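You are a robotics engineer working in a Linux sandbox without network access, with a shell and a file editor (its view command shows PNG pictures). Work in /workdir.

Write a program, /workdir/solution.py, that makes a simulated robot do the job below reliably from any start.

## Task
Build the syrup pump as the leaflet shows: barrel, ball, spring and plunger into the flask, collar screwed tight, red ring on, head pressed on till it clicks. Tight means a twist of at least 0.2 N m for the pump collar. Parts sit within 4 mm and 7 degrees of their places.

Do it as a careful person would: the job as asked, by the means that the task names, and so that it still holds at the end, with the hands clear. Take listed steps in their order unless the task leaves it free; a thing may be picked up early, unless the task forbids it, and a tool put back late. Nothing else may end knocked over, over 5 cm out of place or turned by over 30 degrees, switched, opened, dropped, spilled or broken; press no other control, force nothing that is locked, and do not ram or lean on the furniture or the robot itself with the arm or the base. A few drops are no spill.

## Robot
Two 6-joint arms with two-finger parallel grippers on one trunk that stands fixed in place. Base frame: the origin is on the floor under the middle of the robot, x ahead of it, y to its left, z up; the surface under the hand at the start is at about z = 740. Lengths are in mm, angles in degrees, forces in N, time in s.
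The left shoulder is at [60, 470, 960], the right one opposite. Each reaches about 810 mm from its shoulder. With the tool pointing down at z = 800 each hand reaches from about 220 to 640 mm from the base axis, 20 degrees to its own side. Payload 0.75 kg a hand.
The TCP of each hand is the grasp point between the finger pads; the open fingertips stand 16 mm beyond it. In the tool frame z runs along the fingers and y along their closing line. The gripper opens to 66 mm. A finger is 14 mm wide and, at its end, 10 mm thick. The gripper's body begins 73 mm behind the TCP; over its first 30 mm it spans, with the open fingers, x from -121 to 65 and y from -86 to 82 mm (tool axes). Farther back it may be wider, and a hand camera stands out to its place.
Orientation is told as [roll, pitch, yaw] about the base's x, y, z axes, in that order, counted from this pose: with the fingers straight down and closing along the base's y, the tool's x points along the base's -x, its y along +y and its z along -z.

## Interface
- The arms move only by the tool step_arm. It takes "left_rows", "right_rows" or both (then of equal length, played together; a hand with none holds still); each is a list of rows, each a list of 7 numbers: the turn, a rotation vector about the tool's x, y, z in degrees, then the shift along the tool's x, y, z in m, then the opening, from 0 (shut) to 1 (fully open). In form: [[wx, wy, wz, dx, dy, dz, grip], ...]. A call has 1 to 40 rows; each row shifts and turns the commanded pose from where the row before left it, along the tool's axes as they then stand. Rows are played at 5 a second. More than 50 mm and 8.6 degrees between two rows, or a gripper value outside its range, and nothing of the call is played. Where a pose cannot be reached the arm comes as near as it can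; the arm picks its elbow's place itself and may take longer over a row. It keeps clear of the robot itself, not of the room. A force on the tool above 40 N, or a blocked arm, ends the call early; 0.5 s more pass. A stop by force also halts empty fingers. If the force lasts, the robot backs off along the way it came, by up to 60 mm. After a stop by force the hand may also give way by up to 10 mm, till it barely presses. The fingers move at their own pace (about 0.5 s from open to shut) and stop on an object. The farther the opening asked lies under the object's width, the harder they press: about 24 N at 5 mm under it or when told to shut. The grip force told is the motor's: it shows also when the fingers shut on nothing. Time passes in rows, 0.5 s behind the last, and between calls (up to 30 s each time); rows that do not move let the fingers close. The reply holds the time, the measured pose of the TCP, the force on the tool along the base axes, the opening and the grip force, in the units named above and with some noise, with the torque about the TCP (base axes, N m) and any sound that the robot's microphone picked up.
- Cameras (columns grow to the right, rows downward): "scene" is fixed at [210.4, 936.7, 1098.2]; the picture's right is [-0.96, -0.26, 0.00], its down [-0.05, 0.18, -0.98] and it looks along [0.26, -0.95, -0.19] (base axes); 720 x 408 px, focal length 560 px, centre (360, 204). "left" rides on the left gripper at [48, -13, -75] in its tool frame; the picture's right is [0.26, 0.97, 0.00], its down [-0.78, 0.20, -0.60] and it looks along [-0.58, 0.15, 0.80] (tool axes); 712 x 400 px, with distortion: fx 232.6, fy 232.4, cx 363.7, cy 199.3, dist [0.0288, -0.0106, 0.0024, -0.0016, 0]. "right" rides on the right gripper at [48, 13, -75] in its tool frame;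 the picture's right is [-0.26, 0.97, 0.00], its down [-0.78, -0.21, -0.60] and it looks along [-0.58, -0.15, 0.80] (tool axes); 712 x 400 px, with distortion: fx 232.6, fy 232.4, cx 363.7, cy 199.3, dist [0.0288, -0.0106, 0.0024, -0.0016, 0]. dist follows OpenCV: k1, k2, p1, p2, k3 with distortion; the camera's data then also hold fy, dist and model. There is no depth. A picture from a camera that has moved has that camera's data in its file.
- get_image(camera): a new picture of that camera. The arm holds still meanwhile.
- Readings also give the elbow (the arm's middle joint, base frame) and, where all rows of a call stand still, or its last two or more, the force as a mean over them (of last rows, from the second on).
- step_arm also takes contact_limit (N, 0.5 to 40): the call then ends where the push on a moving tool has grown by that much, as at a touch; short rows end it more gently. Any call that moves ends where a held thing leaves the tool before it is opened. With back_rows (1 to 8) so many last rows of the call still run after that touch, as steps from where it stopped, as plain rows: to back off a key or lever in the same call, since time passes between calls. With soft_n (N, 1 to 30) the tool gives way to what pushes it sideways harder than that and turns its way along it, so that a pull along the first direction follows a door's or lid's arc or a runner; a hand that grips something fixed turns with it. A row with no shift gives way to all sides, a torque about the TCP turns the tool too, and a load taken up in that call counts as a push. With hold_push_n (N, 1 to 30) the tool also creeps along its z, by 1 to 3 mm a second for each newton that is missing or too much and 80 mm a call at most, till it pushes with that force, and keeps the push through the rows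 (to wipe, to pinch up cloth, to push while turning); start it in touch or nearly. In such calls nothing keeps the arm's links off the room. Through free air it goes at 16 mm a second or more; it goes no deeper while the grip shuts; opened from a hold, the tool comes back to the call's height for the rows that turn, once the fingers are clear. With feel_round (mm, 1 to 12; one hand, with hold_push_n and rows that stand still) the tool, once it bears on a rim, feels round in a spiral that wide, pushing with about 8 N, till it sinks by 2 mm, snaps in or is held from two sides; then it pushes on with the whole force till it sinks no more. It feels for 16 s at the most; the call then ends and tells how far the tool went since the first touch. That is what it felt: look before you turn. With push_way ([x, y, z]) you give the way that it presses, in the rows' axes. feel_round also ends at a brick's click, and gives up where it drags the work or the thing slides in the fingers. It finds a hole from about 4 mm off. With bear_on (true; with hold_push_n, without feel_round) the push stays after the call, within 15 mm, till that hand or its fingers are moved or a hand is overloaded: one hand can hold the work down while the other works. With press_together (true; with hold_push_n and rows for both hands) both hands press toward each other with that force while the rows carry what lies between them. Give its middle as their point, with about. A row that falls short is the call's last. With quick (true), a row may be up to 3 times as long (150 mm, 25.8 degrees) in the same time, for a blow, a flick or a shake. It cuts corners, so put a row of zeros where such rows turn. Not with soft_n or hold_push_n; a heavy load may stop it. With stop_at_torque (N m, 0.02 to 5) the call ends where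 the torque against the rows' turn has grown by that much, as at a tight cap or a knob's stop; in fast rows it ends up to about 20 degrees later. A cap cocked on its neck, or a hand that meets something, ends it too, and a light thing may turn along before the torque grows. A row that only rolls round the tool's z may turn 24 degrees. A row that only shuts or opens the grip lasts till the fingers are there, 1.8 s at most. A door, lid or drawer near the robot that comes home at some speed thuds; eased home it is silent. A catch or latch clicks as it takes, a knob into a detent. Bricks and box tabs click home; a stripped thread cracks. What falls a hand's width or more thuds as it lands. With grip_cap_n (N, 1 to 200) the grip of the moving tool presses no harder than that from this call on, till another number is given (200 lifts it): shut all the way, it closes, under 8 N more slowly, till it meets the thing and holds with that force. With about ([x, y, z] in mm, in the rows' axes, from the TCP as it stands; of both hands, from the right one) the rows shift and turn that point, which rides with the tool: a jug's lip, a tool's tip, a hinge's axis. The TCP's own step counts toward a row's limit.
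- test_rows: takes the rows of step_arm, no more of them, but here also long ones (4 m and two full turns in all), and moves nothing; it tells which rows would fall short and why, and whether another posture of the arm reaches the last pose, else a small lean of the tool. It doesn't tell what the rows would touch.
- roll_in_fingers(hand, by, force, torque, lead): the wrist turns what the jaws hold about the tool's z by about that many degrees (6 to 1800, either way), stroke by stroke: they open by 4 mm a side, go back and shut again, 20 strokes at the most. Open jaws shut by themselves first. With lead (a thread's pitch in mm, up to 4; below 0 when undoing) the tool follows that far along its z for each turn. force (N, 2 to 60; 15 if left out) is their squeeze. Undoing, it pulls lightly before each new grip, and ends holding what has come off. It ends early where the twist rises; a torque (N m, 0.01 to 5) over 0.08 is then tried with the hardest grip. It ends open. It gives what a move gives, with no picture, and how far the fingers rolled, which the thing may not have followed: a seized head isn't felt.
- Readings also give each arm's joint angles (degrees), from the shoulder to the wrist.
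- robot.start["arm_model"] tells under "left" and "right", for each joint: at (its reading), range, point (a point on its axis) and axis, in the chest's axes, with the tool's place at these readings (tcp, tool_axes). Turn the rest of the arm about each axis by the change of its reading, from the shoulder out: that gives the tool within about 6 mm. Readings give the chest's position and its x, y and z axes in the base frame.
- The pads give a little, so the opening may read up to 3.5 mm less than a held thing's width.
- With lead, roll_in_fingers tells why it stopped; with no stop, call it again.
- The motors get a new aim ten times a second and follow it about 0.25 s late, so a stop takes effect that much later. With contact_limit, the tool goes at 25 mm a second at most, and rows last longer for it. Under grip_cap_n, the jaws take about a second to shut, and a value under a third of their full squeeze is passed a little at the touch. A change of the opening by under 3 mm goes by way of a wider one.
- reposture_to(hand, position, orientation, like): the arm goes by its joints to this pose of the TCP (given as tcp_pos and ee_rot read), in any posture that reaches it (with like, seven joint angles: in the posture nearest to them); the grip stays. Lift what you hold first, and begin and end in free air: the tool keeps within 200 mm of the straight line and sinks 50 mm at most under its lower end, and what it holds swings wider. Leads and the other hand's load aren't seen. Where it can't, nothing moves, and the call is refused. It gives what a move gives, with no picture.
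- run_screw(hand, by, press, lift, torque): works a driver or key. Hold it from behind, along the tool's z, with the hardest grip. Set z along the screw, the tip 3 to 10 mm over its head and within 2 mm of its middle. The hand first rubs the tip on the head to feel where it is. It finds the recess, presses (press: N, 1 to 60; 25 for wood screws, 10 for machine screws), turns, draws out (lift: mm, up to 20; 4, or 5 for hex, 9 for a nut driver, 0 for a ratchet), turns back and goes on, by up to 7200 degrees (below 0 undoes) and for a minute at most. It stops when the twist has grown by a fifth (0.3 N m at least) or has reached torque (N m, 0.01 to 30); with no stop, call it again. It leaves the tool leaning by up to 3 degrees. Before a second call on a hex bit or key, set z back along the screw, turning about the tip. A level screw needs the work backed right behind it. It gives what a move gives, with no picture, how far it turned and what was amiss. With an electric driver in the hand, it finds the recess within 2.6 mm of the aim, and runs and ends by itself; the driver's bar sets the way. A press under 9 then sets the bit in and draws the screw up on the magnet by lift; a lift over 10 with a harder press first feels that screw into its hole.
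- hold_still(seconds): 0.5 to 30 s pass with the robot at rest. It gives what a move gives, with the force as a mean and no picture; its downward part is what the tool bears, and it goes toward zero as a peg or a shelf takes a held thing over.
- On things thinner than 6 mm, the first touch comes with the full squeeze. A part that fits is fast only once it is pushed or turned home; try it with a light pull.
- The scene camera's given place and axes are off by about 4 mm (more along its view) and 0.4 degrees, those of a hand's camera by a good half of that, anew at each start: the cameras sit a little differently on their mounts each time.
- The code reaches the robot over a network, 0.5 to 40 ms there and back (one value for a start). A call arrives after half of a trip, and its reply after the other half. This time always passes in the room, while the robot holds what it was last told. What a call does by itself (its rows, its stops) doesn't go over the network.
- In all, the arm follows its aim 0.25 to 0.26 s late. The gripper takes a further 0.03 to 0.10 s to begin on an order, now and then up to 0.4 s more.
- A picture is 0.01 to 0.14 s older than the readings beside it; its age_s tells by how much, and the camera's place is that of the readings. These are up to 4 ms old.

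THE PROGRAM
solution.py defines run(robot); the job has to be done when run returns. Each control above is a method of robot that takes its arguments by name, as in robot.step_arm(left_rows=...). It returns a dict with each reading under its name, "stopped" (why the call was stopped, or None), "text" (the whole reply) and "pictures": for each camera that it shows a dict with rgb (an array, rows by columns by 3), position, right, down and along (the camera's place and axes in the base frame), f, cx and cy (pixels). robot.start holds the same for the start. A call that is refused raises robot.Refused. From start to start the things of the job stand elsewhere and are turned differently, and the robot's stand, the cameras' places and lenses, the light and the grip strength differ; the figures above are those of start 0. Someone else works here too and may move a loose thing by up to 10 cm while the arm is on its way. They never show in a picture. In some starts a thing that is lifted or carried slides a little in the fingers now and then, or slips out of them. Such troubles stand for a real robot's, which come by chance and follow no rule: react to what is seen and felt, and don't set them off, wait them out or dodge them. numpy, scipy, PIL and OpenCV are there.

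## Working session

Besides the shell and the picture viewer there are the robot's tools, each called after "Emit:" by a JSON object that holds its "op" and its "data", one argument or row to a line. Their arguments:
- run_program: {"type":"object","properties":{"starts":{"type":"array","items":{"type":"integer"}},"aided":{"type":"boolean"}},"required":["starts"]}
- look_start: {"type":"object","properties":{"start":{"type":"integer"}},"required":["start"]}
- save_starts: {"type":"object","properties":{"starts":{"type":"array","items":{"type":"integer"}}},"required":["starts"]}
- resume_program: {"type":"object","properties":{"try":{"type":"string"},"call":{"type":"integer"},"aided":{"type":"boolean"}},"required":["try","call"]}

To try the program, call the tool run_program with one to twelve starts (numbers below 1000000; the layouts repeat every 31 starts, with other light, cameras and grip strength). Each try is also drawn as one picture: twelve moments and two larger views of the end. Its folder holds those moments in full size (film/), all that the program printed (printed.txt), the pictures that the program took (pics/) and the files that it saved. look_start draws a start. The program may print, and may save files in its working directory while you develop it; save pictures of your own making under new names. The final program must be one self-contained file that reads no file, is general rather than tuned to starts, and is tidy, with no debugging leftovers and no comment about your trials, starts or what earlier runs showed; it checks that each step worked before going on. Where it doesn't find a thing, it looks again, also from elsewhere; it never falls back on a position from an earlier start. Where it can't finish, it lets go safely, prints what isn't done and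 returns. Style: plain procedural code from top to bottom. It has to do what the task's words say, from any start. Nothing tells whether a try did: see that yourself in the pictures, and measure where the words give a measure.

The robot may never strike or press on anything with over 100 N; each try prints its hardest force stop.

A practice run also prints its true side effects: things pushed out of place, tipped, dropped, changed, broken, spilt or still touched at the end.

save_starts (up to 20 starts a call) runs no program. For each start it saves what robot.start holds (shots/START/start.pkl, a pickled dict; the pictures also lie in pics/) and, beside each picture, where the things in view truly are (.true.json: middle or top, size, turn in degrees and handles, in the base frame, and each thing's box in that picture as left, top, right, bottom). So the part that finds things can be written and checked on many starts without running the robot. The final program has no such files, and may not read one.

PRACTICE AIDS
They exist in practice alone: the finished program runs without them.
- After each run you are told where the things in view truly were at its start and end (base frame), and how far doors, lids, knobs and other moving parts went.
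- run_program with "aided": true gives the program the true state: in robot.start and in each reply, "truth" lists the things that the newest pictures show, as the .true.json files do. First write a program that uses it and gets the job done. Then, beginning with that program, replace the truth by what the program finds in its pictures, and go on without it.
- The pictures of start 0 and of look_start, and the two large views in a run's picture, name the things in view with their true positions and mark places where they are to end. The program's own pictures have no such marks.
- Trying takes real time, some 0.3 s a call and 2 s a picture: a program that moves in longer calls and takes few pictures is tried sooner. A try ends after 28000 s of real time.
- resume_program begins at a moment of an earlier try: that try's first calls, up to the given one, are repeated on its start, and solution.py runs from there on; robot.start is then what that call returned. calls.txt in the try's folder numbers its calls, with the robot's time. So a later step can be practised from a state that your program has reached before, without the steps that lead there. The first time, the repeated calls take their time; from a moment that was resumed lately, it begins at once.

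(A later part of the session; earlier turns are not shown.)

Emit:
{"op": "resume_program", "data": {
  "try": "043_start208",
  "call": 224
}}

```text
start 208: the program ran to its end; ended at 374 s after 23 calls; force stops 0; side effects: none; picture: runs/044_start208/film.png
truly, at the start (base frame, mm): syrup flask middle [392.0, 208.0, 815.0], turned 156.0 degrees; pump barrel middle [544.0, -181.0, 760.0], turned -101.0 degrees; valve ball middle [484.0, -261.0, 754.0], turned 21.0 degrees; pump spring middle [552.0, -93.0, 763.0], turned 148.0 degrees; pump plunger middle [517.0, -126.0, 785.0], turned -93.0 degrees; portion ring middle [360.0, -6.0, 754.0], turned -157.0 degrees; pump collar middle [461.0, -308.0, 750.0], turned 6.0 degrees; pump head middle [677.0, -150.0, 754.0], turned 1.0 degrees; pump parts board middle [412.0, -126.0, 766.0], turned -93.0 degrees; pump leaflet middle [703.0, 140.0, 873.0], turned -93.0 degrees
truly, at the end (base frame, mm): syrup flask middle [392.0, 208.0, 815.0], turned 156.0 degrees; pump barrel middle [392.0, 208.0, 824.0], turned -11.0 degrees; pump plunger middle [517.0, -126.0, 785.0], turned -93.0 degrees; portion ring middle [360.0, -6.0, 754.0], turned -157.0 degrees; pump collar middle [461.0, -308.0, 750.0], turned 6.0 degrees; pump head middle [677.0, -150.0, 754.0], turned 1.0 degrees; pump parts board middle [412.0, -126.0, 766.0], turned -93.0 degrees; pump leaflet middle [703.0, 140.0, 873.0], turned -93.0 degrees; scrap tray middle [485.0, 710.0, 755.0], turned -90.0 degrees
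at once 359.2 [41.31 65.39 20.96 -2.44 92.85  2.29] [468.1 -98.3 923.8] [ 0.58  0.23 -0.78] 0.026 rim [-1.85 -1.81] plunger [3.  1.5 0. ]
at once 359.2 [41.31 65.39 20.96 -2.44 92.85  2.29] [468.1 -98.3 923.8] [ 0.58  0.23 -0.78] 0.036 rim [-1.83 -1.89] plunger [3.  1.5 0. ]
held 360.1 [41.38 64.74 22.26 -2.55 91.91  2.39] [467.9 -97.7 923.7] [ 0.58  0.23 -0.78] 0.028 rim [-1.54 -1.42] plunger [3. 1. 0.]
held 360.9 [41.38 64.81 22.1  -2.55 92.    2.4 ] [467.8 -97.6 923.8] [ 0.58  0.23 -0.78] 0.029 rim [-1.57 -1.4 ] plunger [3. 1. 0.]
held 361.8 [41.39 64.74 22.21 -2.55 91.95  2.4 ] [467.8 -97.5 923.9] [ 0.58  0.23 -0.78] 0.041 rim [-1.48 -1.37] plunger [2.5 1.  0. ]
again 364.9 [41.56 63.8  24.47 -2.74 90.85  2.62] [465.9 -97.7 921.8] [ 0.58  0.22 -0.78] 0.033 rim [-1.88 -1.75] plunger [2.5 1.  0. ]
held 365.7 [41.56 63.93 23.9  -2.76 91.    2.61] [466.2 -97.3 923.3] [ 0.58  0.23 -0.78] 0.031 rim [-1.01 -0.84] plunger [2.  0.5 0. ]
again 368.8 [41.52 64.65 22.9  -2.54 91.65  2.55] [466.4 -97.1 921.3] [ 0.58  0.23 -0.78] 0.023 rim [-7.23 -0.82] plunger [7.  2.5 0. ]
held 369.6 [41.53 64.89 21.87 -2.56 92.06  2.54] [467.  -96.6 923.8] [ 0.58  0.23 -0.78] 0.024 rim [-1.49 -1.53] plunger [2.5 1.  0. ]
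again 372.8 [41.47 65.18 21.75 -2.34 92.16  2.38] [467.1 -96.8 921.8] [ 0.58  0.23 -0.78] 0.046 rim [-11.65  -0.43] plunger [10.  4.  0.]
held 373.6 [41.45 65.18 21.36 -2.26 92.16  2.46] [467.5 -96.3 923.4] [ 0.58  0.23 -0.78] 0.038 rim [-1.66 -1.88] plunger [2.5 1.5 0. ]
```

```bash
cd /workdir; ls; wc -l src/*.py; cat src/10_core.py src/15_shapes.py src/20_camera.py
```

```text
__pycache__
build.sh
dev_wrap.py
devlib.py
exp
final.sh
mont.py
pics
py
runs
sheet.py
shots
solution.py
src
start0
tmp
   368 src/10_core.py
    69 src/15_shapes.py
   176 src/20_camera.py
   117 src/30_calibrate.py
   168 src/40_outline.py
   113 src/50_room.py
   173 src/55_travel.py
   304 src/60_grasp.py
   237 src/65_find.py
   276 src/66_search.py
   123 src/70_handle.py
   303 src/80_build.py
  2427 total
"""Builds the syrup pump: barrel, ball, spring, plunger, collar, ring and head go onto the flask.

Lengths are in mm, angles in degrees. A pose is a pair (place, axes) in the base frame.
"""
import cv2
import numpy as np
from scipy import ndimage
from scipy.spatial.transform import Rotation

HANDS = ("left", "right")
SIDE = {"left": 1, "right": -1}
OTHER = {"left": "right", "right": "left"}
UP = np.array([0.0, 0.0, 1.0])
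TABLE_Z, BOARD_Z = 740.0, 748.0
FULL_OPEN = 66.0

STATE = {}


class Trouble(Exception):
    """A step did not work out; it can be tried again."""


class Hopeless(Exception):
    """The job can't be finished."""


# ---------------------------------------------------------------- geometry

def unit(v):
    v = np.asarray(v, float)
    return v / (np.linalg.norm(v, axis=-1, keepdims=True) + 1e-12)


def turn(vector):
    return Rotation.from_rotvec(vector, degrees=True).as_matrix()


def turn_of(axes):
    return Rotation.from_matrix(axes).as_rotvec(degrees=True)


def about_y(angle):
    c, s = np.cos(np.radians(angle)), np.sin(np.radians(angle))
    return np.array([[c, 0, s], [0, 1, 0], [-s, 0, c]])


def about_z(angle):
    c, s = np.cos(np.radians(angle)), np.sin(np.radians(angle))
    return np.array([[c, -s, 0], [s, c, 0], [0, 0, 1]])


def heading(angle):
    return about_z(angle)[:, 0]


def bearing(v):
    return np.degrees(np.arctan2(v[1], v[0]))


def wrap(angle):
    return (angle + 180) % 360 - 180


def angle_between(a, b):
    return np.degrees(np.arccos(np.clip(unit(a) @ unit(b), -1, 1)))


def frame_on(axis):
    """Axes whose z is the given direction."""
    z = unit(axis)
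    x = unit(np.cross([0, 1, 0] if abs(z[1]) < 0.9 else [1, 0, 0], z))
    return np.column_stack([x, np.cross(z, x), z])


def circle(count):
    angles = np.linspace(0, 2 * np.pi, count, endpoint=False)
    return np.column_stack([np.cos(angles), np.sin(angles), 0 * angles])


def chain(outer, inner):
    return outer[0] + outer[1] @ inner[0], outer[1] @ inner[1]


def relative(outer, pose):
    return (pose[0] - outer[0]) @ outer[1], outer[1].T @ pose[1]


def carry(pose, points):
    return pose[0] + np.asarray(points, float) @ pose[1].T


def moved(pose, shift):
    return pose[0] + shift, pose[1]


def spun(pose, point, angle):
    """The pose turned about the upright line through the point."""
    return point + about_z(angle) @ (pose[0] - point), about_z(angle) @ pose[1]


def best_of(entries, count=1):
    """The entries with the highest first values."""
    return sorted(entries, key=lambda entry: -entry[0])[:count]


def cheapest_first(entries):
    return sorted(entries, key=lambda entry: entry[0])


def solve(misfit, x, spread, scale, rounds=4, noise=0.5):
    """Robust least squares. The unknowns are expected at zero, give or take their spread.

    Returns the unknowns, the misfits left and the unknowns' covariance.
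    """
    x, spread = np.array(x, float), np.array(spread, float)
    for _ in range(rounds):
        errors = misfit(x)
        slopes = np.array([(misfit(x + 1e-3 * step) - errors) * 1e3 for step in np.eye(len(x))])
        step = np.zeros(len(x))
        for _ in range(4):
            weighted = slopes / (1 + ((errors + step @ slopes) / scale) ** 2) / noise ** 2
            normal = weighted @ slopes.T + np.diag(spread ** -2)
            step = -np.linalg.solve(normal, weighted @ errors + x / spread ** 2)
        x = x + step
    return x, misfit(x), np.linalg.inv(normal)


# ---------------------------------------------------------------- the arms' kinematics

UPPER_ARM = np.array([59.55, 0.0, 300.0])
FOREARM, WRIST_TO_TCP = 300.0, 199.8
TOOL_DOWN = np.diag([-1.0, 1.0, -1.0])
JOINT_LOW = np.array([-60, -60, 20, -160, 14, -168])
JOINT_HIGH = np.array([130, 69.5, 160, 160, 120, 168])
JOINT_GIVE = np.array([0.6, 0.25, 0.25, 1, 1, 2])  # degrees for each N m


def shoulder(hand):
    return np.array([60.0, 470.0 * SIDE[hand], 960.0])


def links(hand, q):
    """The elbow, the wrist, the tool's axes and the six joint axes."""
    s = SIDE[hand]
    waist = about_z(-s * q[0])
    fore = waist @ about_y(q[1] + q[2])
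    rolled = fore @ about_z(-s * q[3])
    tool = rolled @ about_y(q[4]) @ about_z(-s * q[5])
    elbow = shoulder(hand) + waist @ about_y(q[1]) @ UPPER_ARM
    axes = np.array([-s * UP, waist[:, 1], waist[:, 1], -s * fore[:, 2], rolled[:, 1], -s * tool[:, 2]])
    return elbow, elbow + FOREARM * fore[:, 2], tool, axes


def forward(hand, q):
    _, wrist, tool, _ = links(hand, q)
    return wrist + WRIST_TO_TCP * tool[:, 2], tool


def inverse(hand, place, axes):
    """The joint angles for a pose; out of reach, those of the stretched arm."""
    s = SIDE[hand]
    wrist = place - WRIST_TO_TCP * axes[:, 2] - shoulder(hand)
    upper = np.linalg.norm(UPPER_ARM)
    crook = np.arctan2(UPPER_ARM[0], UPPER_ARM[2])
    bend = np.arccos(np.clip((wrist @ wrist - upper ** 2 - FOREARM ** 2) / (2 * upper * FOREARM), -1, 1))
    lean = np.arctan2(np.hypot(*wrist[:2]), wrist[2])
    lean -= np.arctan2(FOREARM * np.sin(bend), upper + FOREARM * np.cos(bend))
    q = np.degrees([-s * np.arctan2(wrist[1], wrist[0]), lean - crook, bend + crook])
    m = (about_z(-s * q[0]) @ about_y(q[1] + q[2])).T @ axes
    return np.r_[q, np.degrees([-s * np.arctan2(m[1, 2], m[0, 2]), np.arccos(np.clip(m[2, 2], -1, 1)),
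                                -s * np.arctan2(m[2, 1], -m[2, 0])])]


def weight_torque(hand, q):
    """The torque of the arm's own weight on each joint, N m."""
    elbow, wrist, tool, axes = links(hand, q)
    base = shoulder(hand)
    points = np.array([base, base, elbow, wrist, wrist, wrist])
    centres = np.array([(base + elbow) / 2, 0.45 * elbow + 0.55 * wrist, wrist + tool @ [-10, 0, 90]])
    carried = np.array([[0.8, 0.7, 0.9]] * 2 + [[0, 0.7, 0.9]] + [[0, 0, 0.9]] * 3)
    moment = carried @ centres - carried.sum(1)[:, None] * points
    return 0.00981 * (moment[:, 0] * axes[:, 1] - moment[:, 1] * axes[:, 0])


def joint_error(hand, q):
    """What the joints truly stand beyond their readings."""
    arm = STATE[hand]
    return arm["offsets"] + arm["flex"] * (weight_torque(hand, q) - [0, 7, 3.8, 0, 0, 0])


def true_pose(hand, q):
    return forward(hand, q + joint_error(hand, q))


def joints_for(hand, place, axes):
    """The readings at which the tool truly has this pose."""
    q = inverse(hand, place, axes)
    return q - joint_error(hand, q)


def joint_margin(q):
    return min((q - JOINT_LOW).min(), (JOINT_HIGH - q).min())


def sag_and_drag(hand, q):
    """How far each joint hangs beyond its command, and how far friction makes it trail."""
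    load = weight_torque(hand, q)
    sag = load * [0, 0.158, 0.145, 0.4, 0.2, 0] - [0, 0, 0, 0, 0.04, 0]
    return sag, np.array([0.29, 0.1 + 0.087 * abs(load[1]), 0.47, 0.2, 0.15, 0.3])


# ---------------------------------------------------------------- moving

def take_reply(reply):
    STATE["reply"] = reply
    for hand in HANDS:
        axes = Rotation.from_euler("xyz", reply[hand + "_ee_rot"], degrees=True).as_matrix() @ TOOL_DOWN
        STATE[hand]["q"] = inverse(hand, np.array(reply[hand + "_tcp_pos"], float), axes)
        STATE[hand]["width"] = reply[hand + "_grip_width"]
    return reply


def begin(robot):
    STATE.clear()
    STATE.update({"robot": robot, "things": {}, "built": [], "unchecked": [], "ruled_out": [], "last place": {},
                  "board": np.zeros(3), "leaflet": None})
    for hand in HANDS:
        STATE[hand] = {"offsets": np.zeros(6), "flex": np.zeros(6), "mount": np.zeros(6), "grip": FULL_OPEN,
                       "holds": None, "rows": 0, "first picture": robot.start["pictures"][hand]}
    take_reply(robot.start)
    for hand in HANDS:
        STATE[hand]["command"] = STATE[hand]["q"].copy()


def tool_pose(hand):
    return true_pose(hand, STATE[hand]["q"])


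def play(hand, commands):
    """Sends joint commands, one a row. Returns why the arm was stopped, if it was."""
    arm = STATE[hand]
    rows = []
    place, axes = forward(hand, arm["command"])
    for q in commands:
        goal, goal_axes = forward(hand, q)
        spin = turn_of(axes.T @ goal_axes)
        count = int(max(np.linalg.norm(goal - place) / 48, np.linalg.norm(spin) / 8.4)) + 1
        for k in range(count):
            shift = (axes @ turn(spin * k / count)).T @ (goal - place) / count / 1000
            rows.append([float(v) for v in (*(spin / count), *shift, arm["grip"] / FULL_OPEN)])
        place, axes = goal, goal_axes
    arm["command"], arm["rows"] = np.array(commands[-1]), arm["rows"] + len(rows)
    for k in range(0, len(rows), 40):
        reply = take_reply(STATE["robot"].step_arm(**{hand + "_rows": rows[k:k + 40]}))
        if reply["stopped"] or "out of reach" in reply["text"]:
            lose_command(hand)
            return reply["stopped"] or "out of reach"
    return None


def lose_command(hand):
    """After a move that the robot steered itself, the command is only known roughly."""
    arm = STATE[hand]
    arm["command"] = arm["q"] - sag_and_drag(hand, arm["q"])[0]
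    arm["rows"] = np.inf


def renew_command(hand):
    """In free air, gives the arm an absolute command at the place where it stands: the sum of many rows drifts."""
    arm = STATE[hand]
    command = arm["q"] - sag_and_drag(hand, arm["q"])[0]
    place, axes = forward(hand, command)
    angles = Rotation.from_matrix(axes @ TOOL_DOWN).as_euler("xyz", degrees=True)
    try:
        take_reply(STATE["robot"].reposture_to(hand=hand, position=place.tolist(), orientation=angles.tolist(),
                                               like=np.insert(command, 2, 0).tolist()))
    except STATE["robot"].Refused:
        return
    arm["command"], arm["rows"] = command, 0


def follow(hand, path):
    """Leads the joints along a list of readings, making up for sag and friction."""
    commands, last, way = [], STATE[hand]["q"].copy(), np.zeros(6)
    for q in path:
        shifted = abs(q - last) > 0.08
        way[shifted] = np.sign(q - last)[shifted]
        last[shifted] = q[shifted]
        sag, drag = sag_and_drag(hand, q)
        commands.append(q - sag + way * drag)
    return play(hand, commands)


def joint_path(hand, start, goal, step=35.0):
    """Readings along a move by the joints, gentle at its ends."""
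    rough = [forward(hand, start + (goal - start) * t) for t in np.linspace(0, 1, 7)]
    length = sum(max(np.linalg.norm(b[0] - a[0]) / step, np.linalg.norm(turn_of(a[1].T @ b[1])) / 7)
                 for a, b in zip(rough, rough[1:]))
    shares = np.cumsum([0.5] + [1.0] * int(length) + [0.5, 0.2])
    return [start + (goal - start) * t for t in shares / shares[-1]]


def straight_path(hand, start, goal, step=10.0):
    """Readings along a straight move between two true poses."""
    spin = turn_of(start[1].T @ goal[1])
    count = int(max(np.linalg.norm(goal[0] - start[0]) / step, np.linalg.norm(spin) / 5)) + 1
    return [joints_for(hand, start[0] + (goal[0] - start[0]) * t, start[1] @ turn(spin * t))
            for t in np.arange(1, count + 1) / count]


def move_straight(hand, pose, step):
    stopped = follow(hand, straight_path(hand, tool_pose(hand), pose, step))
    if stopped:
        raise Trouble(f"the {hand} arm was stopped: {stopped}")


def joint_levers(hand, q, point):
    """How a point that rides with the tool moves for a degree at each joint."""
    here = carry(true_pose(hand, q), point)
    return np.column_stack([(carry(true_pose(hand, q + 0.01 * e), point) - here) * 100 for e in np.eye(6)])


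def settle(hand, pose, point=(0, 0, 10), level=0.8, height=1.5, tries=8):
    """Works a point of the tool to where this pose has it, against friction. Returns what is left to go."""
    arm = STATE[hand]
    goal, aim = joints_for(hand, *pose), carry(pose, point)
    extra, highs = np.zeros(6), []
    for _ in range(tries):
        miss = aim - carry(tool_pose(hand), point)
        highs.append(-miss[2])
        if np.hypot(*miss[:2]) < level and abs(miss[2]) < height or np.linalg.norm(miss) > 12:
            break
        rests_on_something = len(highs) > 3 and highs[-1] > height and abs(highs[-4] - highs[-1]) < 0.4
        if rests_on_something:
            play(hand, [bearing_down(hand, arm["q"], 0)])
            break
        step = np.where(abs(goal - arm["q"]) > [0.35, 0.6, 0.7, 1.2, 1.2, 1.0], goal - arm["q"], 0)
        levers = joint_levers(hand, arm["q"], point)
        weights = np.array([1, 1, 1 if abs(miss[2]) > height else 0.1])
        freedom = np.array([0.15, 0.5 if abs(miss[2]) > height else 0.02, 0.15, 1, 1, 0.01])
        scaled = weights[:, None] * levers * freedom
        step += freedom * np.linalg.solve(scaled.T @ scaled + 0.1 * np.eye(6), scaled.T @ (weights * (miss - levers @ step)))
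        way = np.sign(step) * (abs(step) * np.linalg.norm(levers, axis=0) > 0.25) + np.sign(step) * (abs(step) > 0.9)
        way = np.sign(way)
        extra = np.where(way * extra > 0, extra, 0)
        sag, drag = sag_and_drag(hand, arm["q"])
        wanted = arm["q"] + step
        if play(hand, [np.where(way != 0, wanted - sag + [0.8, 0.8, 0.8, 0.5, 0.5, 0.8] * way * drag + extra, arm["command"])]):
            break
        extra = np.clip(extra + 0.7 * (wanted - arm["q"]) * (way != 0), -0.6, 0.6)
    return aim - carry(tool_pose(hand), point)


def bearing_down(hand, q, force):
    """The command that makes the tool press down with about this force while it stands at these readings."""
    sag, drag = sag_and_drag(hand, q)
    torque = -force * np.degrees(joint_levers(hand, q, (0, 0, 10))[2]) / 1000
    return q - sag + JOINT_GIVE * torque + drag * np.sign(torque) * [0, 1, 1, 0, 0, 0] * min(force / 4, 1)


def set_grip(hand, width):
    arm = STATE[hand]
    arm["grip"] = float(np.clip(width, 0, FULL_OPEN))
    play(hand, [arm["command"]] * 2)
    if arm["grip"] > 0 and abs(arm["width"] - arm["grip"]) > 2:
        play(hand, [arm["command"]] * 2)
    return arm["width"]


# ---------------------------------------------------------------- the parts' shapes

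def turned(*corners):
    """A solid turned about z, from the corners (radius, height) of its section, counter-clockwise."""
    return np.array(corners, float), (np.zeros(3), np.eye(3))


def rod(start, end, radius):
    along = np.subtract(end, start)
    length = np.linalg.norm(along)
    return turned((0, 0), (radius, 0), (radius, length), (0, length))[0], (np.array(start, float), frame_on(along))


SHAPES = {
    "flask": [turned((0, 0), (47.5, 0), (47.5, 98), (45.1, 108), (37.5, 119), (16.7, 132), (16.7, 150), (12.5, 150),
                     (12.5, 100), (0, 100))],
    "barrel": [turned((0, 0), (4, 0), (4, 60), (11.75, 68), (11.75, 135), (16, 135), (16, 138), (10.4, 138),
                      (9, 136.5), (9, 72), (0, 72))],
    "ball": [turned(*[(6 * np.sin(a), 6 - 6 * np.cos(a)) for a in np.linspace(0, np.pi, 13)])],
    "spring": [turned((6.3, 0), (7.6, 0), (7.6, 30), (6.3, 30))],
    "plunger": [turned((0, 0), (8.5, 0), (8.5, 10.5), (5, 10.5), (5, 73), (4, 74), (0, 74))],
    "collar": [turned((18, 0), (21.5, 0), (21.5, 20), (5.65, 20), (5.65, 17), (18, 17))],
    "ring": [turned((5.7, 0), (11, 0), (11, 13), (5.7, 13))],
    "head": [turned((5.3, 0), (11, 0), (11, 17), (16, 17), (16, 27), (14, 29), (0, 29), (0, 12), (5.3, 12)),
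             rod((14, 0, 21.5), (47, 0, 20.8), 3.75), rod((46, 0, 21.3), (52.5, 0, 10.3), 3.7)],
}
HEIGHT = {name: solids[0][0][:, 1].max() for name, solids in SHAPES.items()}


def solids_of(name, pose):
    return [(profile, chain(pose, local)) for profile, local in SHAPES[name]]


def middle_of(name, pose):
    return carry(pose, (0, 0, HEIGHT[name] / 2))


def inside_profile(profile, r, z):
    a, b = profile, np.roll(profile, -1, 0)
    a, b = a[a[:, 1] != b[:, 1]], b[a[:, 1] != b[:, 1]]
    share = (z[..., None] - a[:, 1]) / (b[:, 1] - a[:, 1])
    return ((share >= 0) & (share < 1) & (r[..., None] < a[:, 0] + share * (b[:, 0] - a[:, 0]))).sum(-1) % 2 == 1


def distance_to(solid, points):
    """How far each point is from the solid; below zero inside it."""
    profile, (place, axes) = solid
    local = (points - place) @ axes
    spots = np.column_stack([np.hypot(local[:, 0], local[:, 1]), local[:, 2]])
    steps = np.roll(profile, -1, 0) - profile
    offsets = spots[:, None] - profile
    shares = np.clip((offsets * steps).sum(2) / (steps * steps).sum(1), 0, 1)
    distance = np.linalg.norm(offsets - shares[..., None] * steps, axis=2).min(1)
    return np.where(inside_profile(profile, *spots.T), -distance, distance)


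def surface_points(solids, spacing):
    points = []
    for profile, pose in solids:
        for a, b in zip(profile, np.roll(profile, -1, 0)):
            for r, z in np.linspace(a, b, int(np.linalg.norm(b - a) / spacing) + 1, endpoint=False):
                points.append(carry(pose, r * circle(4 * int(np.ceil(1.6 * r / spacing)) or 1) + z * UP))
    return np.vstack(points)


SURFACE = {name: surface_points(solids, 1.5) for name, solids in SHAPES.items()}


# ---------------------------------------------------------------- the hand cameras

LEFT_CAMERA_PLACE = np.array([47.8, -12.7, -74.85])
LEFT_CAMERA_AXES = Rotation.from_matrix(np.array([[0.2558, 0.9667, 0.0], [-0.776, 0.2054, -0.5965],
                                                  [-0.5766, 0.1526, 0.8026]]).T).as_matrix()
PACKING = 8000


def camera_in_tool(hand):
    mirror = np.array([1, SIDE[hand], 1])
    axes = mirror[:, None] * LEFT_CAMERA_AXES * [SIDE[hand], 1, 1]
    mount = STATE[hand]["mount"]
    return LEFT_CAMERA_PLACE * mirror + mount[:3], turn(mount[3:]) @ axes


def camera_pose(hand, q):
    place, axes = true_pose(hand, q)
    offset, twist = camera_in_tool(hand)
    return place + axes @ offset, axes @ twist


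def project(view, points, pose=None):
    place, axes = view["pose"] if pose is None else pose
    lens = view["lens"]
    seen = (np.asarray(points, float) - place) @ axes
    depth = np.maximum(seen[..., 2], 0.01)
    x, y = seen[..., 0] / depth, seen[..., 1] / depth
    k1, k2, p1, p2 = lens["dist"][:4]
    r2 = np.minimum(x * x + y * y, 4.2)
    gain = 1 + k1 * r2 + k2 * r2 * r2
    near = r2 < 4.2
    return np.stack([lens["f"] * (x * gain + near * (2 * p1 * x * y + p2 * (r2 + 2 * x * x))) + lens["cx"],
                     lens["fy"] * (y * gain + near * (p1 * (r2 + 2 * y * y) + 2 * p2 * x * y)) + lens["cy"]], -1)


def rays(view, pixels):
    """Directions of pixels in the camera's own axes."""
    lens = view["lens"]
    pixels = np.asarray(pixels, float)
    a, b = (pixels[..., 0] - lens["cx"]) / lens["f"], (pixels[..., 1] - lens["cy"]) / lens["fy"]
    k1, k2, p1, p2 = lens["dist"][:4]
    x, y = a, b
    for _ in range(8):
        r2 = np.minimum(x * x + y * y, 4.2)
        gain = 1 + k1 * r2 + k2 * r2 * r2
        x, y = (a - 2 * p1 * x * y - p2 * (r2 + 2 * x * x)) / gain, (b - p1 * (r2 + 2 * y * y) - 2 * p2 * x * y) / gain
    return np.stack([x, y, np.ones_like(x)], -1)


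def on_plane(pose, directions, height):
    d = directions @ pose[1].T
    return pose[0] + d * ((height - pose[0][2]) / np.minimum(d[..., 2], -1e-3))[..., None]


def packed(image):
    """A picture with values between -4 and 4, in a form that takes little memory."""
    return np.round(image * PACKING).astype(np.int16)


def sample(image, pixels):
    """The picture's values at these pixels; zero outside it."""
    flat = np.clip(np.asarray(pixels, np.float32).reshape(-1, 2), -9999, 9999)
    padded = np.zeros(((len(flat) // 1024 + 1) * 1024, 2), np.float32)
    padded[:len(flat)] = flat
    values = cv2.remap(image, padded.reshape(-1, 1024, 2), None, cv2.INTER_LINEAR, borderMode=cv2.BORDER_CONSTANT)
    values = values.astype(np.float32) / (PACKING if image.dtype == np.int16 else 1)
    return values.reshape((-1,) + image.shape[2:])[:len(flat)].reshape(np.shape(pixels)[:-1] + image.shape[2:])


def blur(image, sigma):
    return cv2.GaussianBlur(image.astype(np.float32), (0, 0), sigma)


def make_view(hand, picture):
    arm = STATE[hand]
    return {"hand": hand, "rgb": np.array(picture["rgb"], np.uint8), "q": arm["q"].copy(), "width": arm["width"],
            "lens": {key: picture[key] for key in ("f", "fy", "cx", "cy", "dist")}, "pose": camera_pose(hand, arm["q"]),
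            "load": solids_of(arm["holds"], arm["in_hand"]) if arm["holds"] else []}


def blank_view(hand):
    """What the hand's camera could see as the fingers stand, in the tool's axes and with no picture."""
    view = make_view(hand, STATE[hand]["first picture"])
    free_of_fingers(view)
    return dict(view, pose=camera_in_tool(hand))


def look(hand):
    return make_view(hand, STATE["robot"].get_image(camera=hand)["pictures"][hand])


# One finger in the tool's axes, y counted from its pad: the corners of the tip, and the far ends of the
# two long edges that the camera sees. FINGER_PIECES are convex pieces that together cover the finger.
FINGER_EDGES = np.array([[8.77, 0.33, 17.34], [-1.13, -0.08, 16.29], [20.04, 26.13, -39.86], [-28.84, 7.68, -60.23]])
FINGER_PIECES = [np.vstack([FINGER_EDGES, [19, 8, -60]]),
                 np.array([[17.2 + 10.5 * np.cos(a), y, -49 + 10.5 * np.sin(a)]
                           for a in np.radians(np.arange(-90, 91, 30)) for y in (6.5, 27.5)]),
                 np.array([[x, y, z] for x, z in ((19.7, -48), (19.7, -75), (-29, -60), (-29, -72)) for y in (7, 27.5)])]


def on_finger(points, width, side):
    return (points + [0, width / 2, 0]) * [1, side, 1]


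def fill_hull(mask, pixels, value):
    corners = cv2.convexHull(np.clip(pixels * 16, -60000, 60000).astype(np.int32))
    cv2.fillConvexPoly(mask, corners, value, shift=4)


def blot_out(mask, view, points, pose):
    """Sets the mask to zero where a camera at this pose sees the hull of the points."""
    points = points[(points - pose[0]) @ pose[1][:, 2] > 15]
    if len(points) > 2:
        fill_hull(mask, project(view, points, pose), 0)


def blot_out_solids(mask, view, solids, pose):
    for profile, frame in solids:
        rings = carry(frame, profile[:, :1, None] * circle(16) + profile[:, 1:, None] * UP)
        for pair in zip(rings, np.roll(rings, -1, 0)):
            blot_out(mask, view, np.vstack(pair), pose)


def free_of_fingers(view):
    """1 where the picture shows something other than the hand's own fingers and what they hold."""
    if "free" not in view:
        mask, pose = np.ones(view["rgb"].shape[:2], np.uint8), camera_in_tool(view["hand"])
        for side in (-1, 1):
            for piece in FINGER_PIECES:
                fill_hull(mask, project(view, on_finger(piece, view["width"], side), pose), 0)
        blot_out_solids(mask, view, view["load"], pose)
        view["free"] = cv2.erode(mask, np.ones((7, 7)), borderValue=1)
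    return view["free"]


def table_colour(view):
    if "white" not in view:
        rows, columns = view["rgb"].shape[:2]
        grid = np.stack(np.meshgrid(np.arange(4, columns, 8), np.arange(4, rows, 8)), -1).reshape(-1, 2)
        x, y, _ = on_plane(view["pose"], rays(view, grid), TABLE_Z).T
        free = sample(free_of_fingers(view), grid) > 0.5
        table = free & (x > 240) & (x < 740) & (y > -400) & (y < 480)
        colours = sample(view["rgb"], grid[table if table.sum() > 60 else free])
        light = colours.sum(1)
        low, high = np.percentile(light, [82, 96])
        view["white"] = np.median(colours[(light >= low) & (light <= high)], 0) + 0.1
    return view["white"]


def whitened(view):
    return view["rgb"] / table_colour(view)


def step_along(image, pixels, normals, reach, sign=1):
    """Looks along each normal for the steepest rise (sign -1: fall, 0: either). Returns offsets and heights."""
    spots = np.arange(-reach - 1.5, reach + 1.6, 0.5)
    values = sample(image, pixels[:, None] + normals[:, None] * spots[None, :, None])
    rise = values[:, 4:] - values[:, :-4]
    if rise.ndim == 3:
        rise = np.linalg.norm(rise, axis=2) / np.sqrt(3)
    else:
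        sign = np.broadcast_to(sign, len(pixels))[:, None]
        rise = np.where(sign == 0, abs(rise), rise * sign)
    rows = np.arange(len(pixels))
    best = (rise[:, 1:-1] * (1 - 0.4 * (spots[3:-3] / reach) ** 2)).argmax(1) + 1
    before, peak, after = rise[rows, best - 1], rise[rows, best], rise[rows, best + 1]
    fine = np.clip(0.25 * (before - after) / np.minimum(before - 2 * peak + after, -1e-6), -0.5, 0.5)
    return spots[best + 2] + fine, np.where((peak >= before) & (peak >= after), peak, 0)


def normals_of(view, points, tangents, pose=None):
    pixels = project(view, points, pose)
    along = unit(project(view, points + 0.1 * tangents, pose) - pixels)
    return pixels, np.column_stack([-along[:, 1], along[:, 0]])
```

```bash
cd /workdir; cat src/30_calibrate.py src/40_outline.py src/50_room.py
```

```text
# ---------------------------------------------------------------- calibration

BOARD_HALF = np.array([160.0, 135.0])
USUAL_FLEX = np.array([0, 0.01, 0.08, 0, 0.05, 0])


def finger_outline(width):
    points, tangents = [], []
    for side in (-1, 1):
        for a, b, shares in ((0, 2, np.linspace(0.08, 0.6, 10)), (1, 0, np.linspace(0.25, 0.75, 4)),
                             (3, 1, np.linspace(0.15, 0.95, 12))):
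            edge = FINGER_EDGES[b] - FINGER_EDGES[a]
            points.append(on_finger(FINGER_EDGES[a] + shares[:, None] * edge, width, side))
            tangents.append(np.tile(-side * unit(edge) * [1, side, 1], (len(shares), 1)))
    return np.vstack(points), np.vstack(tangents)


def calibrate_mount(hand, views):
    """Finds how the camera sits on the hand from the outline of the open fingers."""
    arm = STATE[hand]
    greys = [blur(view["rgb"].mean(2), 0.6) for view in views]
    for reach in (16, 10, 6, 3, 2):
        marks = []
        for view, grey in zip(views, greys):
            points, tangents = finger_outline(view["width"])
            pixels, normals = normals_of(view, points, tangents, camera_in_tool(hand))
            light = np.percentile(grey[:120], 75)
            offsets, heights = step_along(np.minimum(grey, 0.5 * light) if reach > 3 else grey, pixels, normals, reach)
            good = heights > 0.1 * light
            marks.append((view, points[good], (pixels + normals * offsets[:, None])[good], normals[good]))

        def misfit(mount):
            arm["mount"] = mount
            pose = camera_in_tool(hand)
            return np.concatenate([((project(view, points, pose) - seen) * normals).sum(1)
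                                   for view, points, seen, normals in marks])

        arm["mount"] = solve(misfit, arm["mount"], [4, 4, 4, 0.35, 0.35, 0.35], max(0.4, reach / 6), 2)[0]


def board_colour(view):
    """True where the picture has the blue-grey of the parts board."""
    white = blur(whitened(view), 1.2) + 0.02
    tint = np.log(white[..., 2] / white[..., 0])
    return (tint > 0.065) & (tint < 0.3) & (white[..., 1] > 0.3) & (white[..., 1] < 0.95) & (free_of_fingers(view) > 0)


def board_rim(view):
    """Pixels at which the board meets the lighter table, with their outward normals."""
    mask = cv2.morphologyEx(board_colour(view).astype(np.uint8), cv2.MORPH_OPEN, np.ones((5, 5)))
    contours = [c[:, 0].astype(float) for c in cv2.findContours(mask, cv2.RETR_EXTERNAL, cv2.CHAIN_APPROX_NONE)[0]
                if cv2.contourArea(c) > 800]
    if not contours:
        return np.zeros((0, 2)), np.zeros((0, 2))
    pixels = np.vstack([c[::5] for c in contours])
    along = unit(np.vstack([(np.roll(c, -7, 0) - np.roll(c, 7, 0))[::5] for c in contours]))
    normals = np.column_stack([-along[:, 1], along[:, 0]])
    red = blur(whitened(view)[..., 0], 0.7)
    offsets, heights = step_along(red, pixels, normals, 4)
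    pixels = pixels + normals * offsets[:, None]
    good = (heights > 0.08) & (sample(red, pixels + 4 * normals) > 1.12 * sample(red, pixels - 4 * normals))
    for way in (-5, 5):
        good &= sample(free_of_fingers(view), pixels + way * normals) > 0.99
    return pixels[good], normals[good]


def rough_board(views):
    xs, ys = np.arange(180, 760, 4.0), np.arange(-460, 240, 4.0)
    grid = np.stack(np.meshgrid(xs, ys, [BOARD_Z], indexing="ij"), -1)[:, :, 0]
    votes = sum(2 * sample(board_colour(view).astype(np.float32), project(view, grid))
                - sample(free_of_fingers(view), project(view, grid)) for view in views)
    fit = ndimage.uniform_filter(np.clip(votes / 2, -1, 1), (BOARD_HALF / 2).astype(int), mode="constant", cval=-1)
    i, j = np.unravel_index(fit.argmax(), fit.shape)
    return np.array([xs[i], ys[j], 0.0]) if fit.max() > 0.2 else None


def rim_misfit(pose, directions, nudged):
    """How far, in pixels, the seen rim lies off the nearest side of the board."""
    board = STATE["board"]
    axes = about_z(board[2])[:2, :2]
    eye = (pose[0][:2] - board[:2]) @ axes
    rows = np.arange(len(directions))
    spots = (on_plane(pose, directions, BOARD_Z)[:, :2] - board[:2]) @ axes
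    outward = (on_plane(pose, nudged, BOARD_Z)[:, :2] - board[:2]) @ axes - spots
    axis = (abs(abs(spots) - BOARD_HALF)).argmin(1)
    side = np.sign(spots[rows, axis])
    facing = side * eye[axis] > BOARD_HALF[axis]
    deeper = (pose[0][2] - TABLE_Z) / (pose[0][2] - BOARD_Z)
    place = eye[axis] + (spots[rows, axis] - eye[axis]) * np.where(facing, deeper, 1)
    return (side * place - BOARD_HALF[axis]) / np.maximum(side * outward[rows, axis], 0.5)


def calibrate_joints(views):
    """Finds the joints' errors and the board's place that make all views of its rim agree. Returns whether they do."""
    for view in views:
        view["pose"] = camera_pose(view["hand"], view["q"])
    board = rough_board(views)
    if board is None:
        return False
    rims = [(view, rays(view, pixels), rays(view, pixels + normals))
            for view in views for pixels, normals in [board_rim(view)] if len(pixels)]
    spread = np.r_[np.tile([1, 0.7, 0.7, 2.5, 1.5, 2.5, 0.05, 0.1, 0.1, 0.1, 0.5], 2), 100, 100, 10]

    def misfit(x):
        for hand, part in zip(HANDS, (x[:10], x[11:21])):
            STATE[hand]["offsets"], STATE[hand]["flex"] = part[:6], np.r_[0, part[6:], 0] + USUAL_FLEX
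        STATE["board"] = board + x[22:]
        return np.concatenate([rim_misfit(camera_pose(view["hand"], view["q"]), seen, nudged)
                               + x[10 if view["hand"] == "left" else 21] for view, seen, nudged in rims])

    x = np.zeros(len(spread))
    for scale in (12, 4, 1.2, 0.5):
        x, errors, _ = solve(misfit, x, spread, scale, 3, max(scale, 1.5))
    for view in views:
        view["pose"] = camera_pose(view["hand"], view["q"])
    return np.median(abs(errors)) < 1.5


# ---------------------------------------------------------------- fitting outlines to pictures

def hidden_by(solid, points, eye):
    """Whether the solid stands between each point and the eye."""
    profile, (place, axes) = solid
    points, eye = (points - place) @ axes, (eye - place) @ axes
    way = unit(eye - points)
    flat = (way[:, :2] ** 2).sum(1) + 1e-9
    middle = -(points[:, :2] * way[:, :2]).sum(1) / flat
    half = np.sqrt(np.maximum(middle ** 2 - ((points[:, :2] ** 2).sum(1) - profile[:, 0].max() ** 2) / flat, 0))
    ends = np.sort(([profile[:, 1].min(), profile[:, 1].max()] - points[:, 2:]) / (way[:, 2:] + 1e-9), 1)
    first = np.maximum(np.maximum(middle - half, ends[:, 0]), 0)
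    last = np.minimum(np.minimum(middle + half, ends[:, 1]), np.linalg.norm(eye - points, axis=1))
    hidden = last > first
    if not hidden.any():
        return hidden
    steps = first[hidden, None] + (last - first)[hidden, None] * np.linspace(0.02, 0.98, 25)
    spots = points[hidden, None] + way[hidden, None] * steps[..., None]
    hidden[hidden] = inside_profile(profile, np.hypot(spots[..., 0], spots[..., 1]), spots[..., 2]).any(1)
    return hidden


def solid_edges(solid, eye, spacing):
    """Points, tangents and outward directions on those rims and contours of a solid that face the eye."""
    profile, pose = solid
    eye = (eye - pose[0]) @ pose[1]
    steps = np.roll(profile, -1, 0) - profile
    along = unit(steps)
    normals = along[:, ::-1] * [1, -1]
    far = np.hypot(*eye[:2]) + 1e-6
    level = (normals * (profile - [0, eye[2]])).sum(1)
    rows = []
    for k, (r, z) in enumerate(profile):
        if r > 0.01:
            count = int(2 * np.pi * r / spacing) + 6
            angles = (np.arange(count) + 0.5) * 2 * np.pi / count
            before, after = (normals[j, 0] * far * np.cos(angles) > level[j] for j in (k - 1, k))
            convex = normals[k - 1] @ along[k] < 0
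            sharp = along[k - 1] @ along[k] < 0.8
            lift = unit(normals[k - 1] + normals[k])
            rows += [(r, z, a, *lift, 0, 0, 1) for a in angles[((before ^ after) & convex) | (before & after & sharp)]]
        if abs(level[k]) < normals[k, 0] * far:
            count = int(np.linalg.norm(steps[k]) / spacing + 0.7)
            angle = np.arccos(level[k] / (normals[k, 0] * far))
            rows += [(*(profile[k] + (j + 0.5) / count * steps[k]), side * angle, *normals[k], *along[k], 0)
                     for j in range(count) for side in (-1, 1)]
    r, z, angle, lift_r, lift_z, along_r, along_z, round_about = np.array(rows).reshape(-1, 8).T[..., None]
    angle = angle + np.arctan2(eye[1], eye[0])
    out = np.hstack([np.cos(angle), np.sin(angle), 0 * angle])
    return (carry(pose, r * out + z * UP), (along_r * out + along_z * UP + round_about * np.cross(UP, out)) @ pose[1].T,
            (lift_r * out + lift_z * UP) @ pose[1].T)


def edges_seen(view, solids, blockers=(), spacing=2.5, anywhere=False):
    """Points and tangents on the edges that this view shows of the solids; spacing is in pixels.

    With anywhere, edges outside the picture or behind the fingers are kept.
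    """
    eye = view["pose"][0]
    step = spacing * max(np.linalg.norm(eye - solids[0][1][0]), 80) / view["lens"]["f"]
    points, tangents, lifts = (np.vstack(part) for part in zip(*[solid_edges(solid, eye, step) for solid in solids]))
    seen = (sample(free_of_fingers(view), project(view, points)) > 0.99) | anywhere
    for solid in [*solids, *blockers]:
        seen[seen] = ~hidden_by(solid, (points + 0.15 * lifts)[seen], eye)
    return points[seen], tangents[seen]


def edge_picture(view):
    """The picture on a scale on which steps in dark and in light places count alike."""
    if "edges" not in view:
        view["edges"] = packed(blur(np.sqrt(np.minimum(whitened(view), 9) + 0.02), 0.6))
    return view["edges"]


def fit_pose(views, solids_at, spread, reaches=(5, 3, 2, 1.5), start=None, blockers=(), looseness=0.3):
    """Moves solids till their edges lie on those in the pictures.

    solids_at(x) gives the solids for unknowns x, which are expected at zero give or take their spread.
    Each camera may be off its place by about looseness. Returns x, the share of edges met and x's covariance.
    """
    size = len(spread)
    spread = np.r_[spread, [looseness] * 3 * len(views)]
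    x = np.r_[np.zeros(size) if start is None else start, np.zeros(3 * len(views))]
    for reach in reaches:
        marks, wanted, solids = [], 0, solids_at(x[:size])
        for k, view in enumerate(views):
            pose = moved(view["pose"], x[size + 3 * k:][:3])
            points, tangents = edges_seen(view, solids, blockers)
            wanted += len(points)
            if len(points):
                pixels, normals = normals_of(view, points, tangents, pose)
                offsets, heights = step_along(edge_picture(view), pixels, normals, reach)
                owners = np.argmin([abs(distance_to(solid, points)) for solid in solids], 0)
                for j, (_, frame) in enumerate(solids):
                    good = (heights > 0.02) & (owners == j)
                    marks.append((k, j, (points[good] - frame[0]) @ frame[1],
                                  (pixels + normals * offsets[:, None])[good], normals[good]))
        if wanted < 10:
            return x[:size], 0.0, np.diag(spread[:size] ** 2)

        def misfit(x):
            solids = solids_at(x[:size])
            return np.concatenate([((project(views[k], carry(solids[j][1], local) - x[size + 3 * k:][:3]) - seen)
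                                    * normals).sum(1) for k, j, local, seen, normals in marks])

        x, errors, covariance = solve(misfit, x, spread, reach / 4, 1, max(reach / 2, 1))
    return x[:size], (abs(errors) < 0.7).sum() / wanted, covariance[:size, :size]


def nudged(pose, x, pivot):
    """The pose shifted by x[:3] and turned by x[3:6] about the point of its axis at the height pivot."""
    axes = turn(x[3:6]) @ pose[1]
    return pose[0] + x[:3] + pivot * (pose[1] - axes)[:, 2], axes


def slopes_of(view):
    return [cv2.Sobel(edge_picture(view), cv2.CV_32F, *order, scale=1 / (8 * PACKING)) for order in ((1, 0), (0, 1))]


def edge_field(view, sigma, pixels):
    """At each pixel the direction of its edge (as a doubled angle, shorter if faint) and whether it can be seen."""
    step = int(sigma)
    if sigma not in view:
        across, down = slopes_of(view)
        field = np.dstack([(across * across - down * down).mean(2), (2 * across * down).mean(2)])
        slope = np.sqrt(np.linalg.norm(field, axis=2, keepdims=True))
        free = free_of_fingers(view)[..., None]
        view[sigma] = packed(blur(np.dstack([free * field / (slope * (slope + 0.015) + 1e-9), free]), sigma)[::step, ::step])
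    return sample(view[sigma], pixels / step)


def agreement(views, edges_of, shifts, sigma):
    """For each shift, how well the pictures bear out the edges that edges_of(view) gives: 0 not at all, 1 fully."""
    votes, count = np.zeros(len(shifts)), 20.0
    for view in views:
        points, tangents = edges_of(view)
        if len(points):
            x, y = normals_of(view, points, tangents)[1].T
            field = edge_field(view, sigma, project(view, points + shifts[:, None]))
            votes, count = votes + field[..., 0] @ (x * x - y * y) + field[..., 1] @ (2 * x * y), count + field[..., 2].sum(1)
    return votes / count


def shifts_within(reach, step):
    """A grid of shifts; reach is how far it goes along each axis."""
    lines = [step * np.arange(-int(limit / step), int(limit / step) + 1) for limit in reach]
    return np.stack(np.meshgrid(*lines, indexing="ij"), -1).reshape(-1, 3)


def coil_edges(pose, count):
    """Points and tangents that run round the spring as its coils do."""
    angles, heights = 2.4 * np.arange(count), np.linspace(1, 29, count)
    outward = np.column_stack([np.cos(angles), np.sin(angles), 0 * angles])
    return carry(pose, 7 * outward + np.outer(heights, UP)), np.cross(UP, outward) @ pose[1].T


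def best_shift(views, solids, shifts, sigma, blockers=(), toll=0.0):
    """The agreement at the shift of the solids that the pictures bear out best, less a toll a mm, and that shift."""
    def edges_of(view):
        points, tangents = edges_seen(view, solids, blockers, 2 * sigma, True)
        if solids[0][0] is SHAPES["spring"][0][0]:
            return [np.vstack(pair) for pair in zip((points, tangents), coil_edges(solids[0][1], len(points)))]
        return points, tangents

    scores = agreement(views, edges_of, shifts, sigma) - toll * np.linalg.norm(shifts, axis=1)
    return scores.max(), shifts[scores.argmax()]


# ---------------------------------------------------------------- keeping clear of things

HOLDERS = ((105, 5, 13, 8), (105, -75, 8, 45), (20, 40, 4.5, 11), (-100, 5, 4.5, 11), (-100, -75, 6.5, 12))
LEAFLET_HALF_WIDTH, LEAFLET_DEPTH, LEAFLET_HEIGHT = 210.0, 198.0, 267.0
LEAFLET_SLOPE = np.array([0.5, 0.0, 0.866])
STAND_FRONT, STAND_TOP = 190.0, 850.0


def box_points(low, high, spacing):
    lines = [np.linspace(a, b, int((b - a) / spacing) + 2) for a, b in zip(low, high)]
    grid = np.stack(np.meshgrid(*lines), -1).reshape(-1, 3)
    return grid[((grid == low) | (grid == high)).any(1)]


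def finger_points():
    points = []
    for z in (17, 13, 8, 2, -5, -13, -22, -31, -40, -50, -62, -73):
        low = np.interp(z, [-60, 17], [-29, -1.5])
        high = np.interp(z, [-73, -58, -43, -38, 17], [20, 28, 28, 20, 9])
        inner, outer = np.interp(z, [-60, 17], [7, 0]), np.interp(z, [-40, 17], [27.5, 4])
        points += [(x, y, z) for x in np.linspace(low, high, 3 if z > 0 else 4) for y in (inner, outer)]
    return np.array(points)


FINGER_POINTS = finger_points()
BODY_POINTS = np.vstack([box_points((-29, -80, -106), (24, 80, -74), 18), box_points((-116, -30, -130), (-70, 30, -92), 20),
                         box_points((-28, -28, -215), (28, 28, -120), 28)])
CAMERA_POINTS = box_points((42, -23, -93), (63, -4, -73), 11)


def board_pose():
    return np.r_[STATE["board"][:2], BOARD_Z], about_z(STATE["board"][2])


def past_board_edge(points):
    place, axes = board_pose()
    return (abs(((points - place) @ axes)[..., :2]) - BOARD_HALF).max(-1)


def sure_corner():
    """The table's own edges aren't known, but it reaches at least as far to the front and right as the board."""
    return carry(board_pose(), np.c_[BOARD_HALF * [[-1, -1], [-1, 1], [1, -1]], np.zeros(3)]).min(0)


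def overhang(points):
    """How far the points may lie beyond the table's edge."""
    return (sure_corner() - points)[..., :2].max(-1)


def floor_under(points):
    return np.where(past_board_edge(points) < 0, BOARD_Z, TABLE_Z)


def holders():
    return [rod(*carry(board_pose(), [(x, y, 0), (x, y, height)]), radius) for x, y, radius, height in HOLDERS]


def standing_solids(but=()):
    return holders() + [solid for name, pose in STATE["things"].items() if name not in but
                        for solid in solids_of(name, pose)]


def leaflet_distance(points):
    if STATE["leaflet"] is None:
        return np.full(len(points), 100.0)
    place, axes = STATE["leaflet"]
    x, y, z = ((points - place) @ axes).T
    front = z * LEAFLET_SLOPE[0] - x * LEAFLET_SLOPE[2]
    return np.max([front, abs(y) - LEAFLET_HALF_WIDTH, z - LEAFLET_HEIGHT, x - LEAFLET_DEPTH], 0)


def floor_distance(points):
    return np.minimum(points[:, 2] - TABLE_Z, np.maximum(points[:, 2] - BOARD_Z, past_board_edge(points)))


def gap_to(solids, points, radii=0.0, enough=30.0):
    """The least distance from balls round these points to the solids, as far as it is under enough."""
    radii = np.broadcast_to(radii, len(points))
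    for solid in solids:
        profile, (place, axes) = solid
        middle = profile[:, 1].max() / 2
        near = np.linalg.norm(points - place - middle * axes[:, 2], axis=1) - radii \
            < np.hypot(profile[:, 0].max(), middle) + enough
        if near.any():
            enough = min(enough, (distance_to(solid, points[near]) - radii[near]).min())
    return enough


def hand_points(hand, width):
    """Balls that cover the hand, the fingers' first, in the tool's axes, with their radii."""
    fingers = np.vstack([on_finger(FINGER_POINTS, width, side) for side in (-1, 1)])
    body = np.vstack([BODY_POINTS, CAMERA_POINTS * [1, SIDE[hand], 1]])
    return np.vstack([fingers, body]), np.repeat([0.0, 3.0], [len(fingers), len(body)])


def arm_points(hand, q, width):
    """Balls that cover the hand and the forearm, with their radii."""
    elbow, wrist, axes, _ = links(hand, q + joint_error(hand, q))
    points, radii = hand_points(hand, width)
    points = carry((wrist + WRIST_TO_TCP * axes[:, 2], axes), points)
    return np.vstack([points, np.linspace(wrist, elbow, 9)]), np.r_[radii, np.full(9, 40.0)]


def arm_gaps(hand, q, width, solids, load=None):
    """How far the arm, with the points of its load, is from the things, and how far from the table."""
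    points, radii = arm_points(hand, q, width)
    if load is not None:
        points, radii = np.vstack([points, carry(true_pose(hand, q), load)]), np.r_[radii, np.zeros(len(load))]
    stand = np.maximum(points[:, 0] - STAND_FRONT, points[:, 2] - STAND_TOP)
    room = (np.minimum(leaflet_distance(points) - np.where(radii > 0, 8, 2), stand) - radii).min()
    return gap_to(solids, points, radii, min(room, 30.0)), (floor_distance(points) - radii).min()
```

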